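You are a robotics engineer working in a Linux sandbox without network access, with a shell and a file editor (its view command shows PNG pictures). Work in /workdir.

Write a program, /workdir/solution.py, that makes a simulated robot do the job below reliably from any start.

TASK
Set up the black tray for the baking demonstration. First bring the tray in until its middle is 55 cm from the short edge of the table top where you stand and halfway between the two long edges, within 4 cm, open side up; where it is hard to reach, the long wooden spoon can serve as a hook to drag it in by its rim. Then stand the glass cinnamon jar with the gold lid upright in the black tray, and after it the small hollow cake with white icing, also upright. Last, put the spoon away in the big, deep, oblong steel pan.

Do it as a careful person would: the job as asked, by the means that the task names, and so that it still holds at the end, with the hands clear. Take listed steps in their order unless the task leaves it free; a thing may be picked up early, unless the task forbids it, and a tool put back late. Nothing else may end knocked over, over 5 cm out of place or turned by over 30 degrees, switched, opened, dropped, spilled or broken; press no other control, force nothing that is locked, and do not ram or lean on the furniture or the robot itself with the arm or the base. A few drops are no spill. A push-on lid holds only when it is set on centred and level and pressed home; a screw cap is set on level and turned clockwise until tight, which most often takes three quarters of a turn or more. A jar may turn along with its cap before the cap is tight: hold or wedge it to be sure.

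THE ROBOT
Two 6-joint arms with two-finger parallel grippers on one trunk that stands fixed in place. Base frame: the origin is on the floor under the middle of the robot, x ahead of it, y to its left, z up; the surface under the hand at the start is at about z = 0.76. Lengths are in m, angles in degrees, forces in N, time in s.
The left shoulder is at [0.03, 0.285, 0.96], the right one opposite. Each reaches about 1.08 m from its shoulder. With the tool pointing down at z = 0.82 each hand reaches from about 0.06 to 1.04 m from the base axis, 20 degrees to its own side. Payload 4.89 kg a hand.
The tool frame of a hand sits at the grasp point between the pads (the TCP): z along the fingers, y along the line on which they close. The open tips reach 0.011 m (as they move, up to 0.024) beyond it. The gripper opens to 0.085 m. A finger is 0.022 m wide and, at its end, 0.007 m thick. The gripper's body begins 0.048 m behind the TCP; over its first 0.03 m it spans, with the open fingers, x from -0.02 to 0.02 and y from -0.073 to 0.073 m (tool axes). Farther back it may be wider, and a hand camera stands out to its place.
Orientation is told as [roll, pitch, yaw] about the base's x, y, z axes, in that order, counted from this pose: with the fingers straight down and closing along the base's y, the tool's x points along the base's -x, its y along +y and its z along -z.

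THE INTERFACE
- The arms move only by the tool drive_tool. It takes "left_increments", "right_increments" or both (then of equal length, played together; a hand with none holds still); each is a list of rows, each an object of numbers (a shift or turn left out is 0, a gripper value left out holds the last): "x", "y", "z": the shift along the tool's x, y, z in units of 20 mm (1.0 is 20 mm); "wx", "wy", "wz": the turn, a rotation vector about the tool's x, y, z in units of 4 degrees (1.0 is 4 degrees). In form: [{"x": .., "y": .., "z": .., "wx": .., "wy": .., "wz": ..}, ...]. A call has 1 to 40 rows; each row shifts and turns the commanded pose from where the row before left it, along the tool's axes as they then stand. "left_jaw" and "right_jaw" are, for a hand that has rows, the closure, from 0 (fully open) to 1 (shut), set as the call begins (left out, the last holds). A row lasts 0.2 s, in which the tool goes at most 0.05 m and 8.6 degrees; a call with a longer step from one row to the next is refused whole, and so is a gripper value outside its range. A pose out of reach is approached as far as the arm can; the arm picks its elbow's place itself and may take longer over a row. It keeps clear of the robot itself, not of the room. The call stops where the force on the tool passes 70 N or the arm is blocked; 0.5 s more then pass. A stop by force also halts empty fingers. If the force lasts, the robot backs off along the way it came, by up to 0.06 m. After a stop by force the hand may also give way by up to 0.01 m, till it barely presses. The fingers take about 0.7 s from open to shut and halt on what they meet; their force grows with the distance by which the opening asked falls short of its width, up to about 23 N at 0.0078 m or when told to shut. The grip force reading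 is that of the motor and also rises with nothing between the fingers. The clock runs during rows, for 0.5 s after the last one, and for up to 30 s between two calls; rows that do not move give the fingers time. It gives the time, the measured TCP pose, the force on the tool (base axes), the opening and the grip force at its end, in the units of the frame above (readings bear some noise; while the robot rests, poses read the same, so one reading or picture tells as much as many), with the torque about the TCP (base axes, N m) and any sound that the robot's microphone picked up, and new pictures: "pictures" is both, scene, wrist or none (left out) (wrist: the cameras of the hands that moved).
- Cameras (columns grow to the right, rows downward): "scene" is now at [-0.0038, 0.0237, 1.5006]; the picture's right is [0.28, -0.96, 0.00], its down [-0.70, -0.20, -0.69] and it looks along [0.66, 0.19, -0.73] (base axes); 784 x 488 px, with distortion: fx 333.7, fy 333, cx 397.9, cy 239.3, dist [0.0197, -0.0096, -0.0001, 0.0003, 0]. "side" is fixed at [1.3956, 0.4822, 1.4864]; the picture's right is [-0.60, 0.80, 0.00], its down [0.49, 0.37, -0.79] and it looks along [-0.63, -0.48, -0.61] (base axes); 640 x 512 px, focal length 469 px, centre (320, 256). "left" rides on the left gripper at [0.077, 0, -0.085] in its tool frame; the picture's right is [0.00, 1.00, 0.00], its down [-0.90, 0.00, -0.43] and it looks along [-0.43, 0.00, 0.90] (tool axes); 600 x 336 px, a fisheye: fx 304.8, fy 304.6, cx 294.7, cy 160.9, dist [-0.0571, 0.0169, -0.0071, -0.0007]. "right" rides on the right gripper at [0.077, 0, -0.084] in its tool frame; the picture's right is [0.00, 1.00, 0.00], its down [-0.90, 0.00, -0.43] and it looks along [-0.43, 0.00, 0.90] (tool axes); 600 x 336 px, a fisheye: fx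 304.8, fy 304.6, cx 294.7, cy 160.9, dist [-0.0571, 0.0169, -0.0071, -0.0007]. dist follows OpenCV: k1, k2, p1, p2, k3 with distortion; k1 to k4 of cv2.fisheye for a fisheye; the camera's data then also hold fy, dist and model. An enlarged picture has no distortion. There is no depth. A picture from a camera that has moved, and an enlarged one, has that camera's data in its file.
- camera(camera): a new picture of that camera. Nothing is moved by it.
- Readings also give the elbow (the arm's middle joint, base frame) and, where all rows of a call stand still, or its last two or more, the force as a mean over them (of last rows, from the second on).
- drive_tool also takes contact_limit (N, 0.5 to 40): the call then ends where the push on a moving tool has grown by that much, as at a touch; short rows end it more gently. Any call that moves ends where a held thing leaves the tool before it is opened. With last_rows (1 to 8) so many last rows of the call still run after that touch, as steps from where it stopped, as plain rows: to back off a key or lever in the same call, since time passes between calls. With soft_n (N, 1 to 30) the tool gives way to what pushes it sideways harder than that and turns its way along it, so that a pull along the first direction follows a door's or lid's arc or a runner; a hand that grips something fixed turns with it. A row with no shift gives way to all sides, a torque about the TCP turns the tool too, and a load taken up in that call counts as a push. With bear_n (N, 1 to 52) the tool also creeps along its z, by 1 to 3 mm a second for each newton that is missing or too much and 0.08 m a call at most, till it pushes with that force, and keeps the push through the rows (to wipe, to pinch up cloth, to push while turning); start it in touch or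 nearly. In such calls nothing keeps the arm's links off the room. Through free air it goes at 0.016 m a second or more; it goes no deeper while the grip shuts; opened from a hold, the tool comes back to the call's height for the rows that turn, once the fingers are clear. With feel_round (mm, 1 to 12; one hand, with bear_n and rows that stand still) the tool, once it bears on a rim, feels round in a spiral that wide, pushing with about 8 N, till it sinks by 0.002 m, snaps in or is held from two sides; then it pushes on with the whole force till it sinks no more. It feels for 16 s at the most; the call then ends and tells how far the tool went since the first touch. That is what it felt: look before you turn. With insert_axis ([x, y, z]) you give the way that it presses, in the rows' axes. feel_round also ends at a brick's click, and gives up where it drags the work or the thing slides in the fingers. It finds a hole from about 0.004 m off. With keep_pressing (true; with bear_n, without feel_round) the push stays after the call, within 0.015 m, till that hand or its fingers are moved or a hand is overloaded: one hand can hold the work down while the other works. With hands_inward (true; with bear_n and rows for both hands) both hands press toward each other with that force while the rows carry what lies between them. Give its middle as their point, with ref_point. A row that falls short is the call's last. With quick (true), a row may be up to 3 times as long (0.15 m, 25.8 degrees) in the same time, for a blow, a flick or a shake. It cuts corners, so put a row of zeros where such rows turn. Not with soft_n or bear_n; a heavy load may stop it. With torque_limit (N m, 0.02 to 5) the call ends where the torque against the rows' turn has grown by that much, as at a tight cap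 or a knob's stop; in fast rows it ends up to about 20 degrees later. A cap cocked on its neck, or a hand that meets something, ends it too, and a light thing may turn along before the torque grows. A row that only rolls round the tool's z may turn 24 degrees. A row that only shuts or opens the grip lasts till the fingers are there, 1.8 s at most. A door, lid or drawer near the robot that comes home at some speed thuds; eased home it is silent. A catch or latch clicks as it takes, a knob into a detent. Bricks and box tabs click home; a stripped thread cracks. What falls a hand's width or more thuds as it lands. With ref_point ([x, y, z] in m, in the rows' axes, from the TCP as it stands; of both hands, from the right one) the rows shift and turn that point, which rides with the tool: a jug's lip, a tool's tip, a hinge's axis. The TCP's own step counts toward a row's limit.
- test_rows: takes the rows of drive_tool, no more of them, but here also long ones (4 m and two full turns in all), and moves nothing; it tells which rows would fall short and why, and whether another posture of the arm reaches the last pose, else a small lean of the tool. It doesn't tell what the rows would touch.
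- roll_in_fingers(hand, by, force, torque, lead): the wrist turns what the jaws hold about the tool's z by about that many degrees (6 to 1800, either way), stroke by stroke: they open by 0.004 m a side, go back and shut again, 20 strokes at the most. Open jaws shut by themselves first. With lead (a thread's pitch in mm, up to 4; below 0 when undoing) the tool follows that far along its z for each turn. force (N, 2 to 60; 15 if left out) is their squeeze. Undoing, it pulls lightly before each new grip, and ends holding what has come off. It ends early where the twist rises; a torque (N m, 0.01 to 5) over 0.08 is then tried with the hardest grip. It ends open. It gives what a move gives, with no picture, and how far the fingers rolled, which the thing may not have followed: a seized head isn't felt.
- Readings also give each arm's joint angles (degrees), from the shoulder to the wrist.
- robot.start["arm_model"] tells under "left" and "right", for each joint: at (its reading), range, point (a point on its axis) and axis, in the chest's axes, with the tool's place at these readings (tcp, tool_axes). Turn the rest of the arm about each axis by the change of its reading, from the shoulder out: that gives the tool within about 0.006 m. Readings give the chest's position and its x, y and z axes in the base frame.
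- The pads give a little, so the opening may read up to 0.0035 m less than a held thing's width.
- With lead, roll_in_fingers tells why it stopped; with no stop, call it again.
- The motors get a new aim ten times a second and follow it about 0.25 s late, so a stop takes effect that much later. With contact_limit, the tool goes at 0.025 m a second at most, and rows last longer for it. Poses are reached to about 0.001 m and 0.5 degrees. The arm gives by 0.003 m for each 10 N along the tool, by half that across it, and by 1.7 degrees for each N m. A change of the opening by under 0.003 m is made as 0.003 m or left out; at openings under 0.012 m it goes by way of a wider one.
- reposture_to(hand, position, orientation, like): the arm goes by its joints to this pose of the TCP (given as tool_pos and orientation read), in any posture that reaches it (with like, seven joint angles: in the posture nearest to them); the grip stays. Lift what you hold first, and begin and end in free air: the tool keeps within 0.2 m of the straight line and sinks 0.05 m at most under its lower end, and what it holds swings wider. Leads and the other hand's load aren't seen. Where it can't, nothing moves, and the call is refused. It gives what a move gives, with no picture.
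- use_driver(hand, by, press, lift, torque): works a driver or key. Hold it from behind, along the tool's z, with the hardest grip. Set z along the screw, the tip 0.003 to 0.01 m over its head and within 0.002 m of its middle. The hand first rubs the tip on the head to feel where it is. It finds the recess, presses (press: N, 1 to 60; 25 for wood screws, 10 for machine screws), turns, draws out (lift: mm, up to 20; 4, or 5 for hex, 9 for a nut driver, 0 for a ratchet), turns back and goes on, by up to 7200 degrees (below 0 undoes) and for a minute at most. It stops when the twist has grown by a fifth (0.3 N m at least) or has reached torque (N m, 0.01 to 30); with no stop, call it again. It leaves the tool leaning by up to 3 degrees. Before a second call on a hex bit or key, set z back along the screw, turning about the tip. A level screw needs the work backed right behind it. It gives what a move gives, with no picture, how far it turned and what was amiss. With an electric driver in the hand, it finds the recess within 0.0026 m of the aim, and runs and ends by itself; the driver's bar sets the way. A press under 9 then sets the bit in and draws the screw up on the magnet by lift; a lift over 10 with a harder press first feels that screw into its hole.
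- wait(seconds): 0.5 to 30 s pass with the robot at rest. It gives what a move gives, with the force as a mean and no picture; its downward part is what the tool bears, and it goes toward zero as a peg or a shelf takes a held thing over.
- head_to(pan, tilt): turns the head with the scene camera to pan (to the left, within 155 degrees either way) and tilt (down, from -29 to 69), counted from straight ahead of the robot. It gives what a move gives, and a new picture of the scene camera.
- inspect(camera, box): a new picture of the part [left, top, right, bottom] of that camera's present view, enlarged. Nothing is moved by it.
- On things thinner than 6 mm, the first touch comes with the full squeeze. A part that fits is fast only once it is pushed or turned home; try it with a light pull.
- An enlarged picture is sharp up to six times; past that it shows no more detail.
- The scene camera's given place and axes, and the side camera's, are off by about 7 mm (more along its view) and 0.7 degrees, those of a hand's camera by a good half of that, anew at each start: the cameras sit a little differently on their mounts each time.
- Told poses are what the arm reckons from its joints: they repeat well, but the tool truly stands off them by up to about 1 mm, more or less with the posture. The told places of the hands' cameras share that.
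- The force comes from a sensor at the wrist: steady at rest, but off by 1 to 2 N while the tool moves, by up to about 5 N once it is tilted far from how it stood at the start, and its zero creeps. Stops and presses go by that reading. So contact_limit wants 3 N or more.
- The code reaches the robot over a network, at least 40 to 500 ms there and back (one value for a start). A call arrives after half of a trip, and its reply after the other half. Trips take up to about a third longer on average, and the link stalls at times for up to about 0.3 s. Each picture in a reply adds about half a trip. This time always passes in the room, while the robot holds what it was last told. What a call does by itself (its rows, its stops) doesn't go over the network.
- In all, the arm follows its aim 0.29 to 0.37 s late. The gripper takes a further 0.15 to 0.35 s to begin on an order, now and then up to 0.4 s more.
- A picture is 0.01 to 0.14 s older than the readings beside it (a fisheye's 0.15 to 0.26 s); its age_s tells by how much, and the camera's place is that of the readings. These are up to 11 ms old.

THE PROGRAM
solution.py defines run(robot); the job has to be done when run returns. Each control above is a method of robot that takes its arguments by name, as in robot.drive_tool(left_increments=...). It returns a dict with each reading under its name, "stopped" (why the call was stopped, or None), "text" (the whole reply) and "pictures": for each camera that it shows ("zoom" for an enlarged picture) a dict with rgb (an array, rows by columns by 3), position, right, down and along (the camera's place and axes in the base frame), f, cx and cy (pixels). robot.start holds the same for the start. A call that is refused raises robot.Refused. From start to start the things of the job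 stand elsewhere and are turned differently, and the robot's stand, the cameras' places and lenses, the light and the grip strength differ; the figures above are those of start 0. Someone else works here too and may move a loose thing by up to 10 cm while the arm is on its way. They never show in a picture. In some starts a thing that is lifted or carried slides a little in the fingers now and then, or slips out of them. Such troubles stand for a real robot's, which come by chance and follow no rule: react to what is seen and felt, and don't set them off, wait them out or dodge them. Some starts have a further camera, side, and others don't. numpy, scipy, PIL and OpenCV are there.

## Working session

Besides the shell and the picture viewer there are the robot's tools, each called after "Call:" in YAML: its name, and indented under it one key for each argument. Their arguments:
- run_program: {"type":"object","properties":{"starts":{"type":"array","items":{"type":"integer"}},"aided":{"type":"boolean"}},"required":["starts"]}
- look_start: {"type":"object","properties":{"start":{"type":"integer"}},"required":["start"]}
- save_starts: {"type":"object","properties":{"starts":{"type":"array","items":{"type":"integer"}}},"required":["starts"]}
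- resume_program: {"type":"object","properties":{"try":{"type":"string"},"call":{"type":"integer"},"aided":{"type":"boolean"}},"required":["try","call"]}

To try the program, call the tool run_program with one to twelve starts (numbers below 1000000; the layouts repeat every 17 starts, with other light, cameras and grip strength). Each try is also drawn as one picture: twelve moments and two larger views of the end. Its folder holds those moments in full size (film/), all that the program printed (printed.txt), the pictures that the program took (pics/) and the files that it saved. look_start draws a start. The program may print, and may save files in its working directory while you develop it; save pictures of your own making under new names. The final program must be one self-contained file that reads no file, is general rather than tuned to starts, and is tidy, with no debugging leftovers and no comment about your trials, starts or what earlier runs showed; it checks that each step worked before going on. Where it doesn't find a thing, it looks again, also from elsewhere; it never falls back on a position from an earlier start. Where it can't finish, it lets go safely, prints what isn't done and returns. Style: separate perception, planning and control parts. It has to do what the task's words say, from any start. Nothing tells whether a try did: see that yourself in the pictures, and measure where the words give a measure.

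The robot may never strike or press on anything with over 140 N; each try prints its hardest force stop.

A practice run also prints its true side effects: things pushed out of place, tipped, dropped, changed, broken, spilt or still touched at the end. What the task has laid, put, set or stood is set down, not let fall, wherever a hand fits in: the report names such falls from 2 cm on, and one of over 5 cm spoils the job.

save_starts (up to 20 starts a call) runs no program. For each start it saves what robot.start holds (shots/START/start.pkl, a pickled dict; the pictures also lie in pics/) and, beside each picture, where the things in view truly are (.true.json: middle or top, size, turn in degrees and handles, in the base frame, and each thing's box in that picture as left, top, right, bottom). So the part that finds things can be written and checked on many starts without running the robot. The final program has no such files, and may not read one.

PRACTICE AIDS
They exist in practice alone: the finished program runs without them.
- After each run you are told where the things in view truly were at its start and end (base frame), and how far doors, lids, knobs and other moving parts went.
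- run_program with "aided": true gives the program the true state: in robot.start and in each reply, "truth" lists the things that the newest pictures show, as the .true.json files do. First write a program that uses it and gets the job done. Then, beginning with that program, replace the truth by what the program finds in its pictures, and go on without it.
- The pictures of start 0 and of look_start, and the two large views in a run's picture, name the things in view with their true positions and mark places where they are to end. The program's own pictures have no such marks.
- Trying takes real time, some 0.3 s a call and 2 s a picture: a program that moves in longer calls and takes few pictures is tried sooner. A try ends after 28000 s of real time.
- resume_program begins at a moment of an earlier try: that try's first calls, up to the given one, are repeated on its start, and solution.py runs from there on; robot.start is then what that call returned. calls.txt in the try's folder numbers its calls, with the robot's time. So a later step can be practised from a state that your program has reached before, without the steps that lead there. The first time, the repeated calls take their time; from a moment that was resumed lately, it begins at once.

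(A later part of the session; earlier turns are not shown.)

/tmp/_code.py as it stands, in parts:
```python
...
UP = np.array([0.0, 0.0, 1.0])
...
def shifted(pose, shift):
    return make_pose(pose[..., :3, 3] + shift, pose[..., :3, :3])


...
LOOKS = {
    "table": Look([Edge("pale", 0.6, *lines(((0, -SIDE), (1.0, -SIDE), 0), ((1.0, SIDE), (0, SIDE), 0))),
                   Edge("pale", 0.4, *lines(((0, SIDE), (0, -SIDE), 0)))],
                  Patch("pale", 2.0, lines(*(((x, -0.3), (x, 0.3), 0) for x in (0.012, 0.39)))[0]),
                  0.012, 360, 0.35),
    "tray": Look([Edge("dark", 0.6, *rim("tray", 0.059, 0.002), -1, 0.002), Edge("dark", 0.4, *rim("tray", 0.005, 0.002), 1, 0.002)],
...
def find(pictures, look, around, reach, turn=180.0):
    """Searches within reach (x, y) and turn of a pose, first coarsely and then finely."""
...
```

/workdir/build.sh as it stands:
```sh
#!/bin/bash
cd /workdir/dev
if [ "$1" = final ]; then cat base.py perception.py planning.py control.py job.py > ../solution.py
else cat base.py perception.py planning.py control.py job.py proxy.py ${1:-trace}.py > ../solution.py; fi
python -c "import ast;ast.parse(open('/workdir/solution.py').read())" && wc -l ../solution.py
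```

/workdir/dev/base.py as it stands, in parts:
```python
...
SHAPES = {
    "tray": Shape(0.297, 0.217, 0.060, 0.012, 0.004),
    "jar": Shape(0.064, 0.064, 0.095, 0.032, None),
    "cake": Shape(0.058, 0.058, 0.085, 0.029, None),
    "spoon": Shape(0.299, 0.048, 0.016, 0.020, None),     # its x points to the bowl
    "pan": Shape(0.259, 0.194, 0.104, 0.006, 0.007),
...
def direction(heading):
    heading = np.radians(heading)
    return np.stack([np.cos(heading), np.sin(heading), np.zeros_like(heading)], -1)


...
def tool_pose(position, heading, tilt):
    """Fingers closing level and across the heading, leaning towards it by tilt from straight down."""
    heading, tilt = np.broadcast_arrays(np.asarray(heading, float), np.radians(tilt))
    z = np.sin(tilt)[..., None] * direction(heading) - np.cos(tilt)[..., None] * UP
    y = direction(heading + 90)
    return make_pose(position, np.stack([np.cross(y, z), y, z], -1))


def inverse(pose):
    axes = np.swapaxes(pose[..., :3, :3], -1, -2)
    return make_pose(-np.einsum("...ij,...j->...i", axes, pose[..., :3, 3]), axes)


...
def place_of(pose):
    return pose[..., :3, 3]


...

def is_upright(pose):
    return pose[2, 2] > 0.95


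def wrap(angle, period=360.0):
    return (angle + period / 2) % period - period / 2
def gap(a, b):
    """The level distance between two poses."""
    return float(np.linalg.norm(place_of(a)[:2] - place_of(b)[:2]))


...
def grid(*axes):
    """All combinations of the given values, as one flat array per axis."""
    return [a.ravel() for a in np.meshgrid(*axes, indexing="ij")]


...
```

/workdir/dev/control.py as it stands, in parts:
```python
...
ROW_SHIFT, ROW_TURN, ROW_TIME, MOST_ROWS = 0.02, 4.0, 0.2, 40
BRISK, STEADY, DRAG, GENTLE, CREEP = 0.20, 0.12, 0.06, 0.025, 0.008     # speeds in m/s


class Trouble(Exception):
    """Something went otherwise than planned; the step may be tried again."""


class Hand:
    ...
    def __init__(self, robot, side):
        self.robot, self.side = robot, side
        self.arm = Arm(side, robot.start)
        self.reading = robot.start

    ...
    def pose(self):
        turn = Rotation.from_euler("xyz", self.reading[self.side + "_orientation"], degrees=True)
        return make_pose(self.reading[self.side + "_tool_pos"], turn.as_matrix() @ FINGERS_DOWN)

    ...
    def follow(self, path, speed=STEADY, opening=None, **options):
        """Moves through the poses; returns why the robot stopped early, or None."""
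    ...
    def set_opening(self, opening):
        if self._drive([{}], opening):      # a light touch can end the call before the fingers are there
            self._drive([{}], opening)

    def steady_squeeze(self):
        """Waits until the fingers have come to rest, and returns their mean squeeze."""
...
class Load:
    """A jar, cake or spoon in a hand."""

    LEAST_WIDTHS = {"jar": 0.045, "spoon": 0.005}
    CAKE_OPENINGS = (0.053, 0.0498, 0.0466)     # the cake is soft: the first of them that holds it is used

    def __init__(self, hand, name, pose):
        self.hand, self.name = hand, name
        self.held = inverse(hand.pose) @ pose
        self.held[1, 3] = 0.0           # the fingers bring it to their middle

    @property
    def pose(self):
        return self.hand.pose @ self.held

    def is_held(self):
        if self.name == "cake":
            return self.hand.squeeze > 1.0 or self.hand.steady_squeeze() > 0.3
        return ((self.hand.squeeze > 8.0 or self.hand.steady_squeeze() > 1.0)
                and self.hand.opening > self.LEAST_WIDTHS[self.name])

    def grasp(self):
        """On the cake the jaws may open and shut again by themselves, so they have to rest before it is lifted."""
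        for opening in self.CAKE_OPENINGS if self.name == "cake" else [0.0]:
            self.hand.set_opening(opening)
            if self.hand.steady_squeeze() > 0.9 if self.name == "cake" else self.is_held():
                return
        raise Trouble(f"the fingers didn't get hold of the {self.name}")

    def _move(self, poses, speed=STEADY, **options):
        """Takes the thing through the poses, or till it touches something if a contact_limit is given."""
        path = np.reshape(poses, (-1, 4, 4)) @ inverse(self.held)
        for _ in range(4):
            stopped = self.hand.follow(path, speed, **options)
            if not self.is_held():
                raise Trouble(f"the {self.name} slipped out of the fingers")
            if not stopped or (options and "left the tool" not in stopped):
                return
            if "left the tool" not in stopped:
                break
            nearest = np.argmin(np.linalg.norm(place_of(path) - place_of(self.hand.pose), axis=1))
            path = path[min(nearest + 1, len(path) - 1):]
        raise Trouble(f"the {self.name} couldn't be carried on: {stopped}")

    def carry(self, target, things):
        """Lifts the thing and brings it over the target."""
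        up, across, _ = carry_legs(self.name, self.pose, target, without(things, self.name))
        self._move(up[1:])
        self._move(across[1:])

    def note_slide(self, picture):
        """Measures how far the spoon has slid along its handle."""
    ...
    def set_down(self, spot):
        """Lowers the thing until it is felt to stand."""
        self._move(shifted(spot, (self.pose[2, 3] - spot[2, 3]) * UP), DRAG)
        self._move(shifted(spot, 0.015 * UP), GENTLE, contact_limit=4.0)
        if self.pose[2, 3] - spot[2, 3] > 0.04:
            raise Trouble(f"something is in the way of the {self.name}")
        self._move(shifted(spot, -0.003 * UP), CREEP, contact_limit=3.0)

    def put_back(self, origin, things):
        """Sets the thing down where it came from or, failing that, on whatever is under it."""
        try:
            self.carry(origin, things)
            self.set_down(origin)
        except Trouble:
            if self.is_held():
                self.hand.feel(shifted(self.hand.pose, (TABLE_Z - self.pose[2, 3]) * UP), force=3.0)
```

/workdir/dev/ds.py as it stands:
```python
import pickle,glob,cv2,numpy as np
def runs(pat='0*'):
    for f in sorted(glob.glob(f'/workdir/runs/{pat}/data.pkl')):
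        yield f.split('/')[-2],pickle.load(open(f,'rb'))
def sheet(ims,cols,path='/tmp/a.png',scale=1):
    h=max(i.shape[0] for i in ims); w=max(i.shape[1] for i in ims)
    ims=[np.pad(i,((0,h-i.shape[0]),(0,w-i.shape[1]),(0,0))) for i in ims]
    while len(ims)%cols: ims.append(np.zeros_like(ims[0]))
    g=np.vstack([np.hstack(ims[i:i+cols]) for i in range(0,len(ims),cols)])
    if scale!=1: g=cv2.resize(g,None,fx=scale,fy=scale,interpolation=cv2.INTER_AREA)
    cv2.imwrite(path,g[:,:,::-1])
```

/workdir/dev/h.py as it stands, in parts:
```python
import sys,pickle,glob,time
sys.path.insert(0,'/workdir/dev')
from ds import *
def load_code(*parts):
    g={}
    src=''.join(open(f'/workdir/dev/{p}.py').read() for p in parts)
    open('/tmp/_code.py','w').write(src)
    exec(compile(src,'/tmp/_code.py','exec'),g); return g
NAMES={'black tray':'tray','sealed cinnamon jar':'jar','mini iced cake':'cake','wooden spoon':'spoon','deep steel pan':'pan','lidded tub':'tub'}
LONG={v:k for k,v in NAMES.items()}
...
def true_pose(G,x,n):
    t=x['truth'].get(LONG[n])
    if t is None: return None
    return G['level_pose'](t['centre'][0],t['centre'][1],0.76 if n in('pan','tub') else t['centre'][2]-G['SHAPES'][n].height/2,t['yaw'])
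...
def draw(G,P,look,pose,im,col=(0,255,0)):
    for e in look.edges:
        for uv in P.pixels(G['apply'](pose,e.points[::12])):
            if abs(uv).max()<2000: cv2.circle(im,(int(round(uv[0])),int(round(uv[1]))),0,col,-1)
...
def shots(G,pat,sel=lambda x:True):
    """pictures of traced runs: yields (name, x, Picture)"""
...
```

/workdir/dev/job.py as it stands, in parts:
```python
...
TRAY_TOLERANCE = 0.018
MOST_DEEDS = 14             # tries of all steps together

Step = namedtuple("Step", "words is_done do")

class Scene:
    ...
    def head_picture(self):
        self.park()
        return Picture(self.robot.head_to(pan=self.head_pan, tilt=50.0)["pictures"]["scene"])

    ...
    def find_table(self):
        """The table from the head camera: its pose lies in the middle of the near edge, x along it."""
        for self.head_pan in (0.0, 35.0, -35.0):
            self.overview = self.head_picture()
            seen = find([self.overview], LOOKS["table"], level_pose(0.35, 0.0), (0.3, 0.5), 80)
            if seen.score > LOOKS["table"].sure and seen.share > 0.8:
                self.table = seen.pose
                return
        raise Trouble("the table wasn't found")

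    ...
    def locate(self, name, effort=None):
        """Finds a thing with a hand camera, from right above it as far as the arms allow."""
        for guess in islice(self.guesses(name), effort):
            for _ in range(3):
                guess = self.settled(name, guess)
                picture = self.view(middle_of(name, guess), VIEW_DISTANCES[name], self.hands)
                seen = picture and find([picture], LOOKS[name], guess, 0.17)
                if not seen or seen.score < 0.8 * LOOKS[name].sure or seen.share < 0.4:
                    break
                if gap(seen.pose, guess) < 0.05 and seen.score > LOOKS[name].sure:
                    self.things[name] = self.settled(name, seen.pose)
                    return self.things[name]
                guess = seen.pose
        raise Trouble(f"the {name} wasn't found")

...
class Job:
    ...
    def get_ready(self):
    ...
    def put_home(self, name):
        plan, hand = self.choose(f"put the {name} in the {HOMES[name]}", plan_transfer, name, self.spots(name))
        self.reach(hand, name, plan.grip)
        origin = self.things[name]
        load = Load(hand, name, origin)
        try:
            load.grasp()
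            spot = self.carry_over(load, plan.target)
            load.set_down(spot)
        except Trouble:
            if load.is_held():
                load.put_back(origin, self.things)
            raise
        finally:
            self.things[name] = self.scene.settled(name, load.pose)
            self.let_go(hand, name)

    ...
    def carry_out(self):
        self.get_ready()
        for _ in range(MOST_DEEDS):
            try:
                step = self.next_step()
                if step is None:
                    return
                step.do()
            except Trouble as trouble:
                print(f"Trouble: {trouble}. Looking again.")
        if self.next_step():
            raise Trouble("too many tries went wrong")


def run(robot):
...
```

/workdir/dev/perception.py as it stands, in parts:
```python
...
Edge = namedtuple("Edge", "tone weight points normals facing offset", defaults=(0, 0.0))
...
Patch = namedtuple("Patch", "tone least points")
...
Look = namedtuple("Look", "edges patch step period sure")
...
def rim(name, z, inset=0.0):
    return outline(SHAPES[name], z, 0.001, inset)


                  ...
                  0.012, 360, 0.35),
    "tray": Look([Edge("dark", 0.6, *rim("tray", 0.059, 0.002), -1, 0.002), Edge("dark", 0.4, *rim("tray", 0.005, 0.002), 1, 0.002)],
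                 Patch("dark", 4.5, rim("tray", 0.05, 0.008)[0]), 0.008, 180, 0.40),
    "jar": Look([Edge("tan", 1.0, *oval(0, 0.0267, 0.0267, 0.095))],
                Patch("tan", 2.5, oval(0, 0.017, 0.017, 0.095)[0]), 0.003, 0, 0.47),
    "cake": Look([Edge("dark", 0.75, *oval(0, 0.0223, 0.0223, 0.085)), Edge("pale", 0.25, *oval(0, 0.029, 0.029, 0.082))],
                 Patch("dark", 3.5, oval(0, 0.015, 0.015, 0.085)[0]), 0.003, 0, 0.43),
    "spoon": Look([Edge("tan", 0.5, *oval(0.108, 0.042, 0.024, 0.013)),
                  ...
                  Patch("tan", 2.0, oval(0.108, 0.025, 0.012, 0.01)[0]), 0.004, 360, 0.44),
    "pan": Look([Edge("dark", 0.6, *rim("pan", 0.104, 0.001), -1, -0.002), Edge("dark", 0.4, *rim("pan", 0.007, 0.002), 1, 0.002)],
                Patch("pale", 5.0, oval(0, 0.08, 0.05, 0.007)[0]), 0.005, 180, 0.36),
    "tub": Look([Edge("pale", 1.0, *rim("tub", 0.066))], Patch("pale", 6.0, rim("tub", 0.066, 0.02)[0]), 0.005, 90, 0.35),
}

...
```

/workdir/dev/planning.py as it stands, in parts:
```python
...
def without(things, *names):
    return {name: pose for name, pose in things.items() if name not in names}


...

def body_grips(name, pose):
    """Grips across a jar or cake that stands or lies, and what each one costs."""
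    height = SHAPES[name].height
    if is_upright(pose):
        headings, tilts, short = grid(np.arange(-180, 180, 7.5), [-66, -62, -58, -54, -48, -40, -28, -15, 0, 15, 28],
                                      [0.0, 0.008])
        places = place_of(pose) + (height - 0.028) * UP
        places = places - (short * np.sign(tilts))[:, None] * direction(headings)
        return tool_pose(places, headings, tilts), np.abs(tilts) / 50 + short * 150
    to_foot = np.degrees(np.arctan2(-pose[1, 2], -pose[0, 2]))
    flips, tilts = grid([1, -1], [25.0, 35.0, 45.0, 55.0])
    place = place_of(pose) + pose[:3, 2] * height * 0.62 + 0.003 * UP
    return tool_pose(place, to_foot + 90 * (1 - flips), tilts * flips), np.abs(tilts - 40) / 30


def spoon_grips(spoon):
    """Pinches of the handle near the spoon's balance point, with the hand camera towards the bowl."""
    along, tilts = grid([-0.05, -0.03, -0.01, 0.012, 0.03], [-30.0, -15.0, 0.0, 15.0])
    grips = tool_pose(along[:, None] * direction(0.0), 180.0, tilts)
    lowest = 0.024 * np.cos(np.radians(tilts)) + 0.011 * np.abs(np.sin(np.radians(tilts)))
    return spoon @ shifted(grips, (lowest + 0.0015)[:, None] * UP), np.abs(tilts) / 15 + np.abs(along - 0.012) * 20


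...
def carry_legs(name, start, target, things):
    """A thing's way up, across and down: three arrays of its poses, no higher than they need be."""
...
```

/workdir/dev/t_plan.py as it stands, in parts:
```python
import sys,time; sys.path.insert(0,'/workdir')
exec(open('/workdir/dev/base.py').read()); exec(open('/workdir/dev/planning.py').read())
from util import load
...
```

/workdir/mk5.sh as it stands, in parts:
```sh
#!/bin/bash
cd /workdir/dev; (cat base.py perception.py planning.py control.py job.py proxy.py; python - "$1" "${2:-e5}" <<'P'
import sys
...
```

```bash
cd /workdir && cat > /tmp/t13.py <<'E'
import sys,re; sys.path.insert(0,'/workdir/dev')
from h import *
G=load_code('base','perception','planning'); globals().update(G)
ims=[]
for n,x,P in shots(G,'01[123]*',lambda x:'carry_over' in x['tag'] and 0.04<x['opening']<0.056):
    t=x['truth']['mini iced cake']
    if t['centre'][2]<0.85: continue
    T=true_pose(G,x,'cake'); tilt=np.degrees(np.arccos(-x['tool'][2,2]))
    r=[find([P],LOOKS['cake'],shifted(T,-dz*UP),0.004,0) for dz in (-0.01,0,0.01,0.02,0.04,0.085)]
    print(n,f"tilt {tilt:.0f} ctilt {t['tilt']}",' '.join(f"{s.score:.2f}/{s.share:.2f}" for s in r))
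    im=x['pic']['rgb'].copy(); draw(G,P,LOOKS['cake'],T,im); cv2.putText(im,n,(5,20),0,0.6,(0,255,0),1); ims.append(im)
sheet(ims[:12],3)
E
python /tmp/t13.py
```

```text
43#89 tilt 28 ctilt 1 0.00/0.00 0.10/0.06 0.04/0.62 -0.11/0.57 0.06/0.65 0.03/1.00
44#97 tilt 28 ctilt 0 0.15/0.18 0.36/0.77 -0.14/0.57 -0.08/0.57 -0.21/0.69 -0.08/1.00
45#81 tilt 15 ctilt 0 0.17/0.24 0.34/0.50 0.11/0.74 0.15/0.58 0.18/0.75 0.23/1.00
46#79 tilt 40 ctilt 2 0.57/0.27 0.42/0.56 0.55/0.57 0.42/0.63 0.26/0.79 0.15/0.98
47#93 tilt 0 ctilt 0 0.18/0.56 0.67/0.58 0.40/0.80 0.29/0.79 0.13/0.81 0.12/1.00
49#81 tilt 15 ctilt 0 0.05/0.13 0.38/0.68 0.19/0.70 0.11/0.60 0.08/0.76 0.15/1.00
50#90 tilt 0 ctilt 2 0.35/0.29 0.46/0.52 0.29/0.64 0.24/0.78 0.10/0.74 0.14/0.98
44#95 tilt 28 ctilt 2 0.02/0.67 0.24/0.72 0.06/0.67 0.11/0.52 0.04/0.82 0.14/1.00
48#101 tilt 28 ctilt 9 0.10/0.09 -0.15/0.64 -0.02/0.72 0.03/0.62 0.09/0.73 -0.01/1.00
51#80 tilt 1 ctilt 2 0.28/0.47 0.53/0.58 0.39/0.76 0.26/0.83 0.12/0.77 0.13/1.00
52#132 tilt 40 ctilt 1 0.49/0.31 0.40/0.53 0.57/0.57 0.46/0.63 0.29/0.80 0.13/0.97
53#81 tilt 15 ctilt 0 0.01/0.16 0.46/0.45 0.14/0.52 0.06/0.64 0.20/0.78 0.16/1.00
54#82 tilt 54 ctilt 1 0.14/0.70 0.56/0.66 0.42/0.71 0.35/0.68 0.33/0.80 0.19/0.97
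55#84 tilt 28 ctilt 0 0.01/0.02 0.14/0.66 0.03/0.63 0.14/0.59 0.14/0.76 0.13/1.00
55#111 tilt 28 ctilt 1 0.00/0.00 0.13/0.70 0.02/0.52 0.12/0.63 0.14/0.72 0.10/1.00
55#138 tilt 28 ctilt 1 0.00/0.00 0.16/0.63 0.03/0.63 0.14/0.57 0.16/0.70 0.10/1.00
55#165 tilt 29 ctilt 2 0.00/0.00 0.16/0.65 -0.00/0.66 0.14/0.59 0.15/0.70 0.11/1.00
55#193 tilt 28 ctilt 1 0.00/0.00 0.06/0.63 0.03/0.65 0.13/0.58 0.14/0.70 0.10/1.00
55#221 tilt 28 ctilt 2 0.00/0.00 0.08/0.67 0.04/0.55 0.13/0.57 0.12/0.70 0.06/1.00
55#249 tilt 28 ctilt 1 0.00/0.00 0.16/0.65 0.03/0.62 0.12/0.62 0.15/0.71 0.10/1.00
55#277 tilt 28 ctilt 1 0.00/0.00 0.14/0.55 0.00/0.52 0.11/0.67 0.14/0.70 0.10/1.00
55#307 tilt 28 ctilt 1 0.00/0.00 0.15/0.69 0.02/0.53 0.11/0.72 0.13/0.72 0.10/1.00
56#79 tilt 15 ctilt 1 -0.04/0.29 0.38/0.67 0.13/0.78 0.18/0.56 0.15/0.80 0.20/1.00
57#81 tilt 15 ctilt 0 0.03/0.05 0.41/0.49 0.09/0.59 0.10/0.62 0.08/0.77 0.12/1.00
58#81 tilt 40 ctilt 1 0.49/0.33 0.54/0.52 0.48/0.58 0.40/0.63 0.26/0.79 0.14/0.96
59#77 tilt 15 ctilt 1 0.01/0.02 0.52/0.31 0.09/0.68 0.10/0.63 0.16/0.83 0.18/1.00
60#82 tilt 28 ctilt 1 0.00/0.01 0.18/0.77 0.09/0.56 0.04/0.57 0.07/0.63 0.04/1.00
52#101 tilt 40 ctilt 0 0.42/0.30 0.39/0.51 0.54/0.54 0.50/0.58 0.29/0.71 0.12/0.96
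55#99 tilt 28 ctilt 2 0.01/0.03 0.20/0.59 0.01/0.55 0.13/0.57 0.14/0.74 0.12/1.00
61#80 tilt 28 ctilt 0 0.04/0.06 0.07/0.70 0.04/0.72 0.07/0.52 0.05/0.70 0.15/1.00
62#108 tilt 15 ctilt 0 0.00/0.01 0.41/0.32 0.17/0.71 0.12/0.54 0.17/0.72 0.22/1.00
64#82 tilt 15 ctilt 0 -0.00/0.34 0.34/0.66 0.18/0.54 0.08/0.67 0.15/0.70 0.02/1.00
65#80 tilt 28 ctilt 0 0.08/0.13 0.19/0.71 0.04/0.68 0.06/0.58 0.02/0.74 0.02/1.00
66#82 tilt 15 ctilt 2 -0.28/0.37 0.42/0.61 0.21/0.80 0.15/0.64 0.07/0.84 0.13/1.00
67#81 tilt 0 ctilt 2 0.40/0.33 0.45/0.46 0.38/0.72 0.11/0.78 0.11/0.76 0.12/0.99
68#79 tilt 0 ctilt 10 0.45/0.18 0.48/0.28 0.23/0.63 0.09/0.68 0.08/0.78 0.09/1.00
69#88 tilt 40 ctilt 0 0.59/0.25 0.58/0.40 0.57/0.56 0.46/0.66 0.20/0.80 0.17/0.96
70#82 tilt 15 ctilt 0 0.04/0.23 0.31/0.57 0.14/0.51 0.04/0.62 0.15/0.72 0.15/1.00
```

View /tmp/a.png

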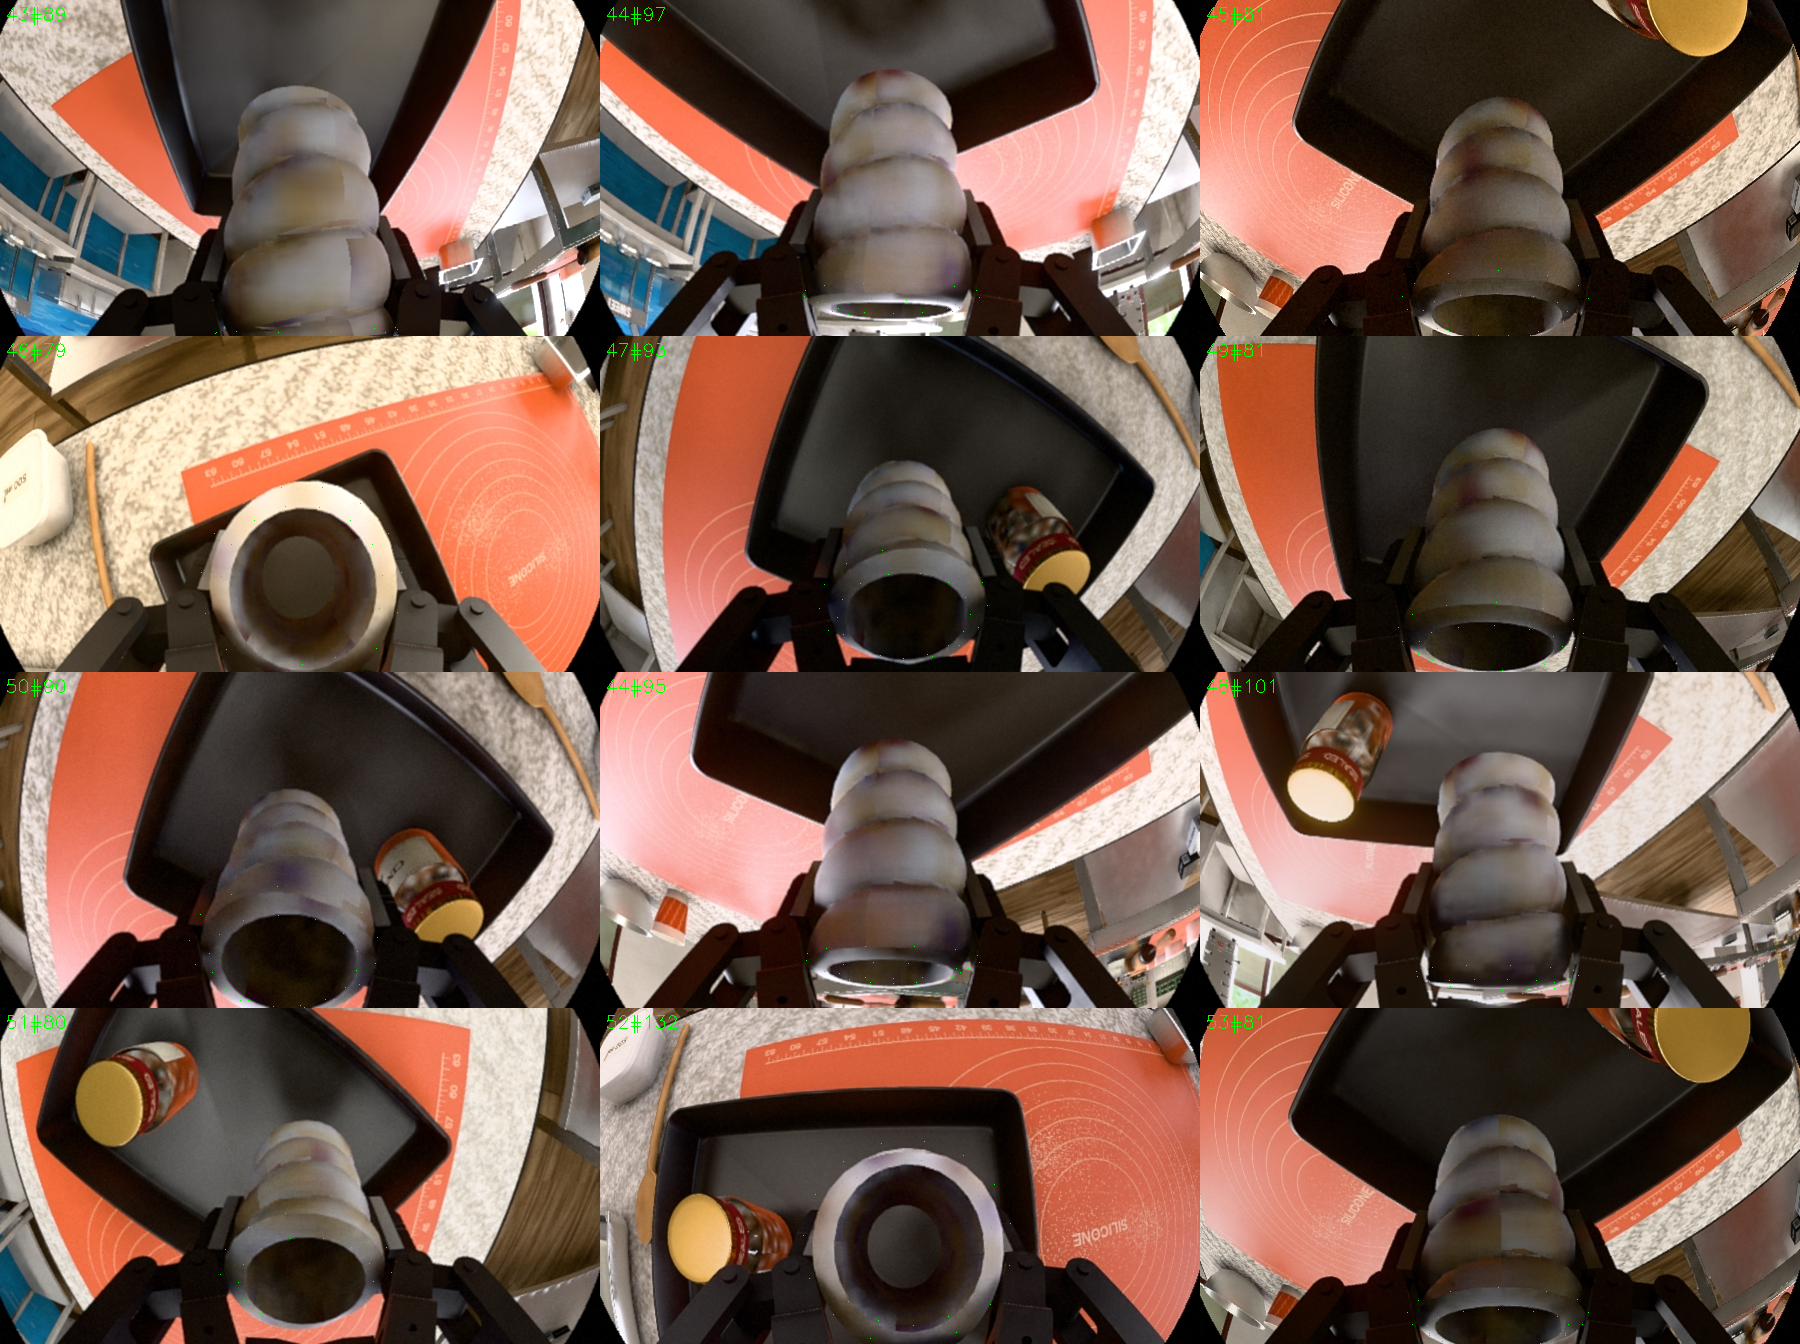

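```bash
cd /workdir && cp -r dev /tmp/dev_backup_1200 && python - <<'E'
import re
p='dev/control.py'; s=open(p).read()
s=s.replace('''class Trouble(Exception):
    """Something went otherwise than planned; the step may be tried again."""
''','''# openings: those that the fingers close to in turn, until the squeeze (N) is firm.
# With less squeeze than slack, or an opening under narrowest, the fingers are empty.
Hold = namedtuple("Hold", "openings firm slack narrowest")
HOLDS = {"jar": Hold([0.0], 8.0, 1.0, 0.045), "spoon": Hold([0.0], 8.0, 1.0, 0.005),
         "cake": Hold([0.053, 0.0498, 0.0466], 0.9, 0.15, 0.04)}       # the cake is soft and very light


class Trouble(Exception):
    """Something went otherwise than planned; the step may be tried again."""


class Missing(Trouble):
    """A thing was looked for all over the table, in vain."""
''')
a=s.index('    LEAST_WIDTHS ='); b=s.index('    def __init__(self, hand, name, pose):')
s=s[:a]+s[b:]
s=s.replace('self.hand, self.name = hand, name\n','self.hand, self.name, self.hold = hand, name, HOLDS[name]\n')
a=s.index('    def is_held(self):'); b=s.index('    def _move(self')
s=s[:a]+'''    def is_held(self):
        squeezed = self.hand.squeeze > self.hold.firm or self.hand.steady_squeeze() > self.hold.slack
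        return squeezed and self.hand.opening > self.hold.narrowest

    def grasp(self):
        """Closes the fingers no further than it takes to hold the thing."""
        for opening in self.hold.openings:
            self.hand.set_opening(opening)
            if self.hand.steady_squeeze() > self.hold.firm and self.hand.opening > self.hold.narrowest:
                return
        raise Trouble(f"the fingers didn't get hold of the {self.name}")

'''+s[b:]
s=s.replace('''        """Lifts the thing and brings it over the target."""
        up, across, _ = carry_legs(self.name, self.pose, target, without(things, self.name))
        self._move(up[1:])
        self._move(across[1:])
''','''        """Lifts the thing and brings it over the target."""
        up, across, _ = carry_legs(self.name, self.pose, target, without(things, self.name))
        if self.hand.follow(up[1:] @ inverse(self.held), DRAG) or not self.is_held():
            raise Trouble(f"the {self.name} slipped as it was lifted")
        self._move(across[1:])
''')
s=s.replace('''        self._move(shifted(spot, (self.pose[2, 3] - spot[2, 3]) * UP), DRAG)
        self._move(shifted(spot, 0.015 * UP), GENTLE, contact_limit=4.0)
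''','''        height = self.pose[2, 3] - spot[2, 3]
        self._move(shifted(spot, height * UP), DRAG)
        self._move(shifted(spot, min(height, 0.015) * UP), GENTLE, contact_limit=4.0)
''')
s=s.replace('''        try:
            self.carry(origin, things)
            self.set_down(origin)
''','''        try:
            if gap(self.pose, origin) > 0.01:
                self.carry(origin, things)
            self.set_down(origin)
''')
s=s.replace('''BRISK, STEADY, DRAG, GENTLE, CREEP = 0.20, 0.12, 0.06, 0.025, 0.008     # speeds in m/s


# openings''','''BRISK, STEADY, DRAG, GENTLE, CREEP = 0.20, 0.12, 0.06, 0.025, 0.008     # speeds in m/s

# openings''')
s=s.replace("DRAG","SLOW")
open(p,'w').write(s)

p='dev/job.py'; s=open(p).read()
s=s.replace("DRAG","SLOW")
s=s.replace('''        raise Trouble(f"the {name} wasn't found")''','''        raise Missing(f"the {name} wasn't found")''')
s=s.replace('''        for self.head_pan in (0.0, 35.0, -35.0):
            self.overview = self.head_picture()
''','''        for pan in (0.0, 35.0, -35.0):
            self.head_pan = pan
            self.overview = self.head_picture()
''')
s=s.replace('''MOST_DEEDS = 14             # tries of all steps together
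''','''MOST_DEEDS = 14             # tries of all steps together
MOST_SEARCHES = 2           # fruitless searches of the whole table
''')
s=s.replace('''        self.get_ready()
        for _ in range(MOST_DEEDS):
''','''        self.get_ready()
        searches = 0
        for _ in range(MOST_DEEDS):
''')
s=s.replace('''            except Trouble as trouble:
                print(f"Trouble: {trouble}. Looking again.")
''','''            except Trouble as trouble:
                searches += isinstance(trouble, Missing)
                if searches == MOST_SEARCHES:
                    raise
                print(f"Trouble: {trouble}. Looking again.")
''')
open(p,'w').write(s)

p='dev/planning.py'; s=open(p).read()
a=s.index('def body_grips'); b=s.index('def spoon_grips')
open('dev/unused_lying.py','w').write(s[a:b])
s=s[:a]+'''def body_grips(name, pose):
    """Grips across a standing jar or cake, and what each one costs."""
    headings, tilts, short = grid(np.arange(-180, 180, 7.5), [-66, -62, -58, -54, -48, -40, -28, -15, 0, 15, 28],
                                  [0.0, 0.008])
    places = place_of(pose) + (SHAPES[name].height - 0.028) * UP
    places = places - (short * np.sign(tilts))[:, None] * direction(headings)
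    return tool_pose(places, headings, tilts), np.abs(tilts) / 50 + short * 150


'''+s[b:]
open(p,'w').write(s)

p='dev/base.py'; s=open(p).read()
s=s.replace('''def is_upright(pose):
    return pose[2, 2] > 0.95


''','')
open(p,'w').write(s.rstrip('\n')+'\n')

p='dev/perception.py'; s=open(p).read()
a=s.index('    "tray": Look('); b=s.index('    "jar": Look(')
s=s[:a]+'''    "tray": Look([Edge("dark", 0.6, *rim("tray", 0.059, 0.002), -1, 0.002),
                  Edge("dark", 0.4, *rim("tray", 0.005, 0.002), 1, 0.002)],
                 Patch("dark", 4.5, rim("tray", 0.05, 0.008)[0]), 0.008, 180, 0.40),
'''+s[b:]
s=s.replace('''0.0223, 0.0223, 0.085)), Edge("pale"''','''0.0223, 0.0223, 0.085)),
                  Edge("pale"''')
s=s.replace('''-1, -0.002), Edge("dark", 0.4, *rim("pan"''','''-1, -0.002),
                 Edge("dark", 0.4, *rim("pan"''')
s=s.replace('''*rim("tub", 0.066))], Patch(''','''*rim("tub", 0.066))],
                Patch(''')
open(p,'w').write(s)
for f in ('perception','planning','control','job'):
    p=f'dev/{f}.py'; s=open(p).read(); open(p,'w').write('\n\n'+s.strip('\n')+'\n')
E
./build.sh final; awk 'length>120{print FILENAME": "FNR": "length}' solution.py; grep -n -B3 -A3 "^# =====" solution.py | grep -v "^--" | head -5; sed -n '/^class Load/,/^# ====/p' solution.py
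```

```text
1242 ../solution.py
17-from scipy.optimize import least_squares
18-from scipy.spatial.transform import Rotation
19-
20:# ======================================================================================
21-# The things and their geometry
class Load:
    """A jar, cake or spoon in a hand."""

    def __init__(self, hand, name, pose):
        self.hand, self.name, self.hold = hand, name, HOLDS[name]
        self.held = inverse(hand.pose) @ pose
        self.held[1, 3] = 0.0           # the fingers bring it to their middle

    @property
    def pose(self):
        return self.hand.pose @ self.held

    def is_held(self):
        squeezed = self.hand.squeeze > self.hold.firm or self.hand.steady_squeeze() > self.hold.slack
        return squeezed and self.hand.opening > self.hold.narrowest

    def grasp(self):
        """Closes the fingers no further than it takes to hold the thing."""
        for opening in self.hold.openings:
            self.hand.set_opening(opening)
            if self.hand.steady_squeeze() > self.hold.firm and self.hand.opening > self.hold.narrowest:
                return
        raise Trouble(f"the fingers didn't get hold of the {self.name}")

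    def _move(self, poses, speed=STEADY, **options):
        """Takes the thing through the poses, or till it touches something if a contact_limit is given."""
        path = np.reshape(poses, (-1, 4, 4)) @ inverse(self.held)
        for _ in range(4):
            stopped = self.hand.follow(path, speed, **options)
            if not self.is_held():
                raise Trouble(f"the {self.name} slipped out of the fingers")
            if not stopped or (options and "left the tool" not in stopped):
                return
            if "left the tool" not in stopped:
                break
            nearest = np.argmin(np.linalg.norm(place_of(path) - place_of(self.hand.pose), axis=1))
            path = path[min(nearest + 1, len(path) - 1):]
        raise Trouble(f"the {self.name} couldn't be carried on: {stopped}")

    def carry(self, target, things):
        """Lifts the thing and brings it over the target."""
        up, across, _ = carry_legs(self.name, self.pose, target, without(things, self.name))
        if self.hand.follow(up[1:] @ inverse(self.held), SLOW) or not self.is_held():
            raise Trouble(f"the {self.name} slipped as it was lifted")
        self._move(across[1:])

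    def note_slide(self, picture):
        """Measures how far the spoon has slid along its handle."""
        seen = find([picture], LOOKS[self.name], self.pose, (0.03, 0.002), 2)
        if seen.score > LOOKS[self.name].sure:
            self.held = self.held @ level_pose((inverse(self.pose) @ seen.pose)[0, 3], 0.0, 0.0)

    def set_down(self, spot):
        """Lowers the thing until it is felt to stand."""
        height = self.pose[2, 3] - spot[2, 3]
        self._move(shifted(spot, height * UP), SLOW)
        self._move(shifted(spot, min(height, 0.015) * UP), GENTLE, contact_limit=4.0)
        if self.pose[2, 3] - spot[2, 3] > 0.04:
            raise Trouble(f"something is in the way of the {self.name}")
        self._move(shifted(spot, -0.003 * UP), CREEP, contact_limit=3.0)

    def put_back(self, origin, things):
        """Sets the thing down where it came from or, failing that, on whatever is under it."""
        try:
            if gap(self.pose, origin) > 0.01:
                self.carry(origin, things)
            self.set_down(origin)
        except Trouble:
            if self.is_held():
                self.hand.feel(shifted(self.hand.pose, (TABLE_Z - self.pose[2, 3]) * UP), force=3.0)


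# ======================================================================================
```

```bash
cd /workdir && python - <<'E'
import re,glob,numpy as np
allm=[]
for f in sorted(glob.glob('runs/01[1237]_*/log.txt')):
    g=[float(m.group(2)) for l in open(f) for m in [re.search(r'w=([0-9.]+) g=([-0-9.]+)',l)] if m and float(m.group(1))>0.074 and '_jaw' not in l]
    g=np.array(g); m=np.convolve(g,np.ones(3)/3,'valid'); allm+=list(m)
print(np.percentile(allm,[10,50,75,90,95,99,100]), np.mean(np.array(allm)>0.15), np.mean(np.array(allm)>0.2),np.mean(np.array(allm)>0.25))
E
sed -n '/\[2[0-9]\]/,/\[30\]/p' runs/017_start70/log.txt | cut -c1-160 | head -20
```

```text
[0.03333333 0.06666667 0.06666667 0.1        0.13333333 0.16666667
 0.16666667] 0.011875 0.0 0.0
  [20] drive_tool {right: 4} t=36.4 p=[0.9703, -0.23, 0.819] w=0.0532 g=1.7 F=[0.6, 1.0, -0.1]
  [21] drive_tool {right: 1, right_jaw: 0.118} t=37.8 p=[0.9703, -0.23, 0.8191] w=0.0752 g=0.0 F=[0.5, 1.0, 0.4]
  [22] drive_tool {right: 3} t=39.1 p=[0.9703, -0.231, 0.8174] w=0.0752 g=0.1 F=[0.9, 0.7, 0.4]
  [23] drive_tool {right: 1, right_jaw: 0.376} t=40.4 p=[0.9704, -0.2309, 0.8176] w=0.0536 g=1.9 F=[0.7, 1.0, 1.2]
  [24] drive_tool {right: 3} t=41.8 p=[0.9703, -0.231, 0.8175] w=0.0536 g=1.6 F=[0.8, 0.7, 0.7]
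  [25] drive_tool {right: 3} t=43.1 p=[0.9703, -0.231, 0.8175] w=0.0536 g=1.1 F=[0.7, 0.7, 0.8]
      truth mini iced cake [0.971, -0.232, 0.804] -> [0.971, -0.232, 0.833] yaw -176.0 -176.0 tilt 1
  [26] drive_tool {right: 3} t=44.5 p=[0.9703, -0.2308, 0.8469] w=0.0536 g=0.7 F=[1.0, 1.0, -0.3]
  [27] drive_tool {right: 3} t=45.8 p=[0.9703, -0.2308, 0.8467] w=0.0536 g=1.1 F=[1.0, 1.1, -0.2]
  [28] drive_tool {right: 3} t=47.1 p=[0.9703, -0.2308, 0.8467] w=0.0536 g=0.8 F=[1.2, 1.1, -0.3]
  [29] drive_tool {right: 10} t=50.0 p=[0.9706, -0.2313, 0.8478] w=0.0536 g=0.2 F=[0.6, 0.7, -0.1]
  [30] drive_tool {right: 3} t=51.3 p=[0.9705, -0.2314, 0.8477] w=0.0536 g=0.1 F=[0.6, 0.8, 0.0]
```

```bash
cd /workdir && python - <<'E'
p='dev/control.py'; s=open(p).read()
s=s.replace('''        self.held[1, 3] = 0.0           # the fingers bring it to their middle
''','''        self.held[1, 3] = 0.0           # the fingers bring it to their middle
        self.aloft = False
''')
s=s.replace('''    def is_held(self):
        squeezed = self.hand.squeeze > self.hold.firm or self.hand.steady_squeeze() > self.hold.slack
        return squeezed and self.hand.opening > self.hold.narrowest
''','''    def is_held(self):
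        """Once it is aloft only the opening counts: a light thing may hang in the fingers unfelt."""
        squeezed = self.hand.squeeze > self.hold.firm or self.hand.steady_squeeze() > self.hold.slack
        return (squeezed or self.aloft) and self.hand.opening > self.hold.narrowest
''')
s=s.replace('''            raise Trouble(f"the {self.name} slipped as it was lifted")
''','''            raise Trouble(f"the {self.name} slipped as it was lifted")
        self.aloft = True
''')
s=s.replace('''# openings: those that the fingers close to in turn, until the squeeze (N) is firm.
# With less squeeze than slack, or an opening under narrowest, the fingers are empty.''','''# openings: those that the fingers close to in turn, until the squeeze (N) is firm.
# Less squeeze than slack, or less opening than narrowest, tells of empty fingers.''')
open(p,'w').write(s)
E
./build.sh
```

```text
1304 ../solution.py
```

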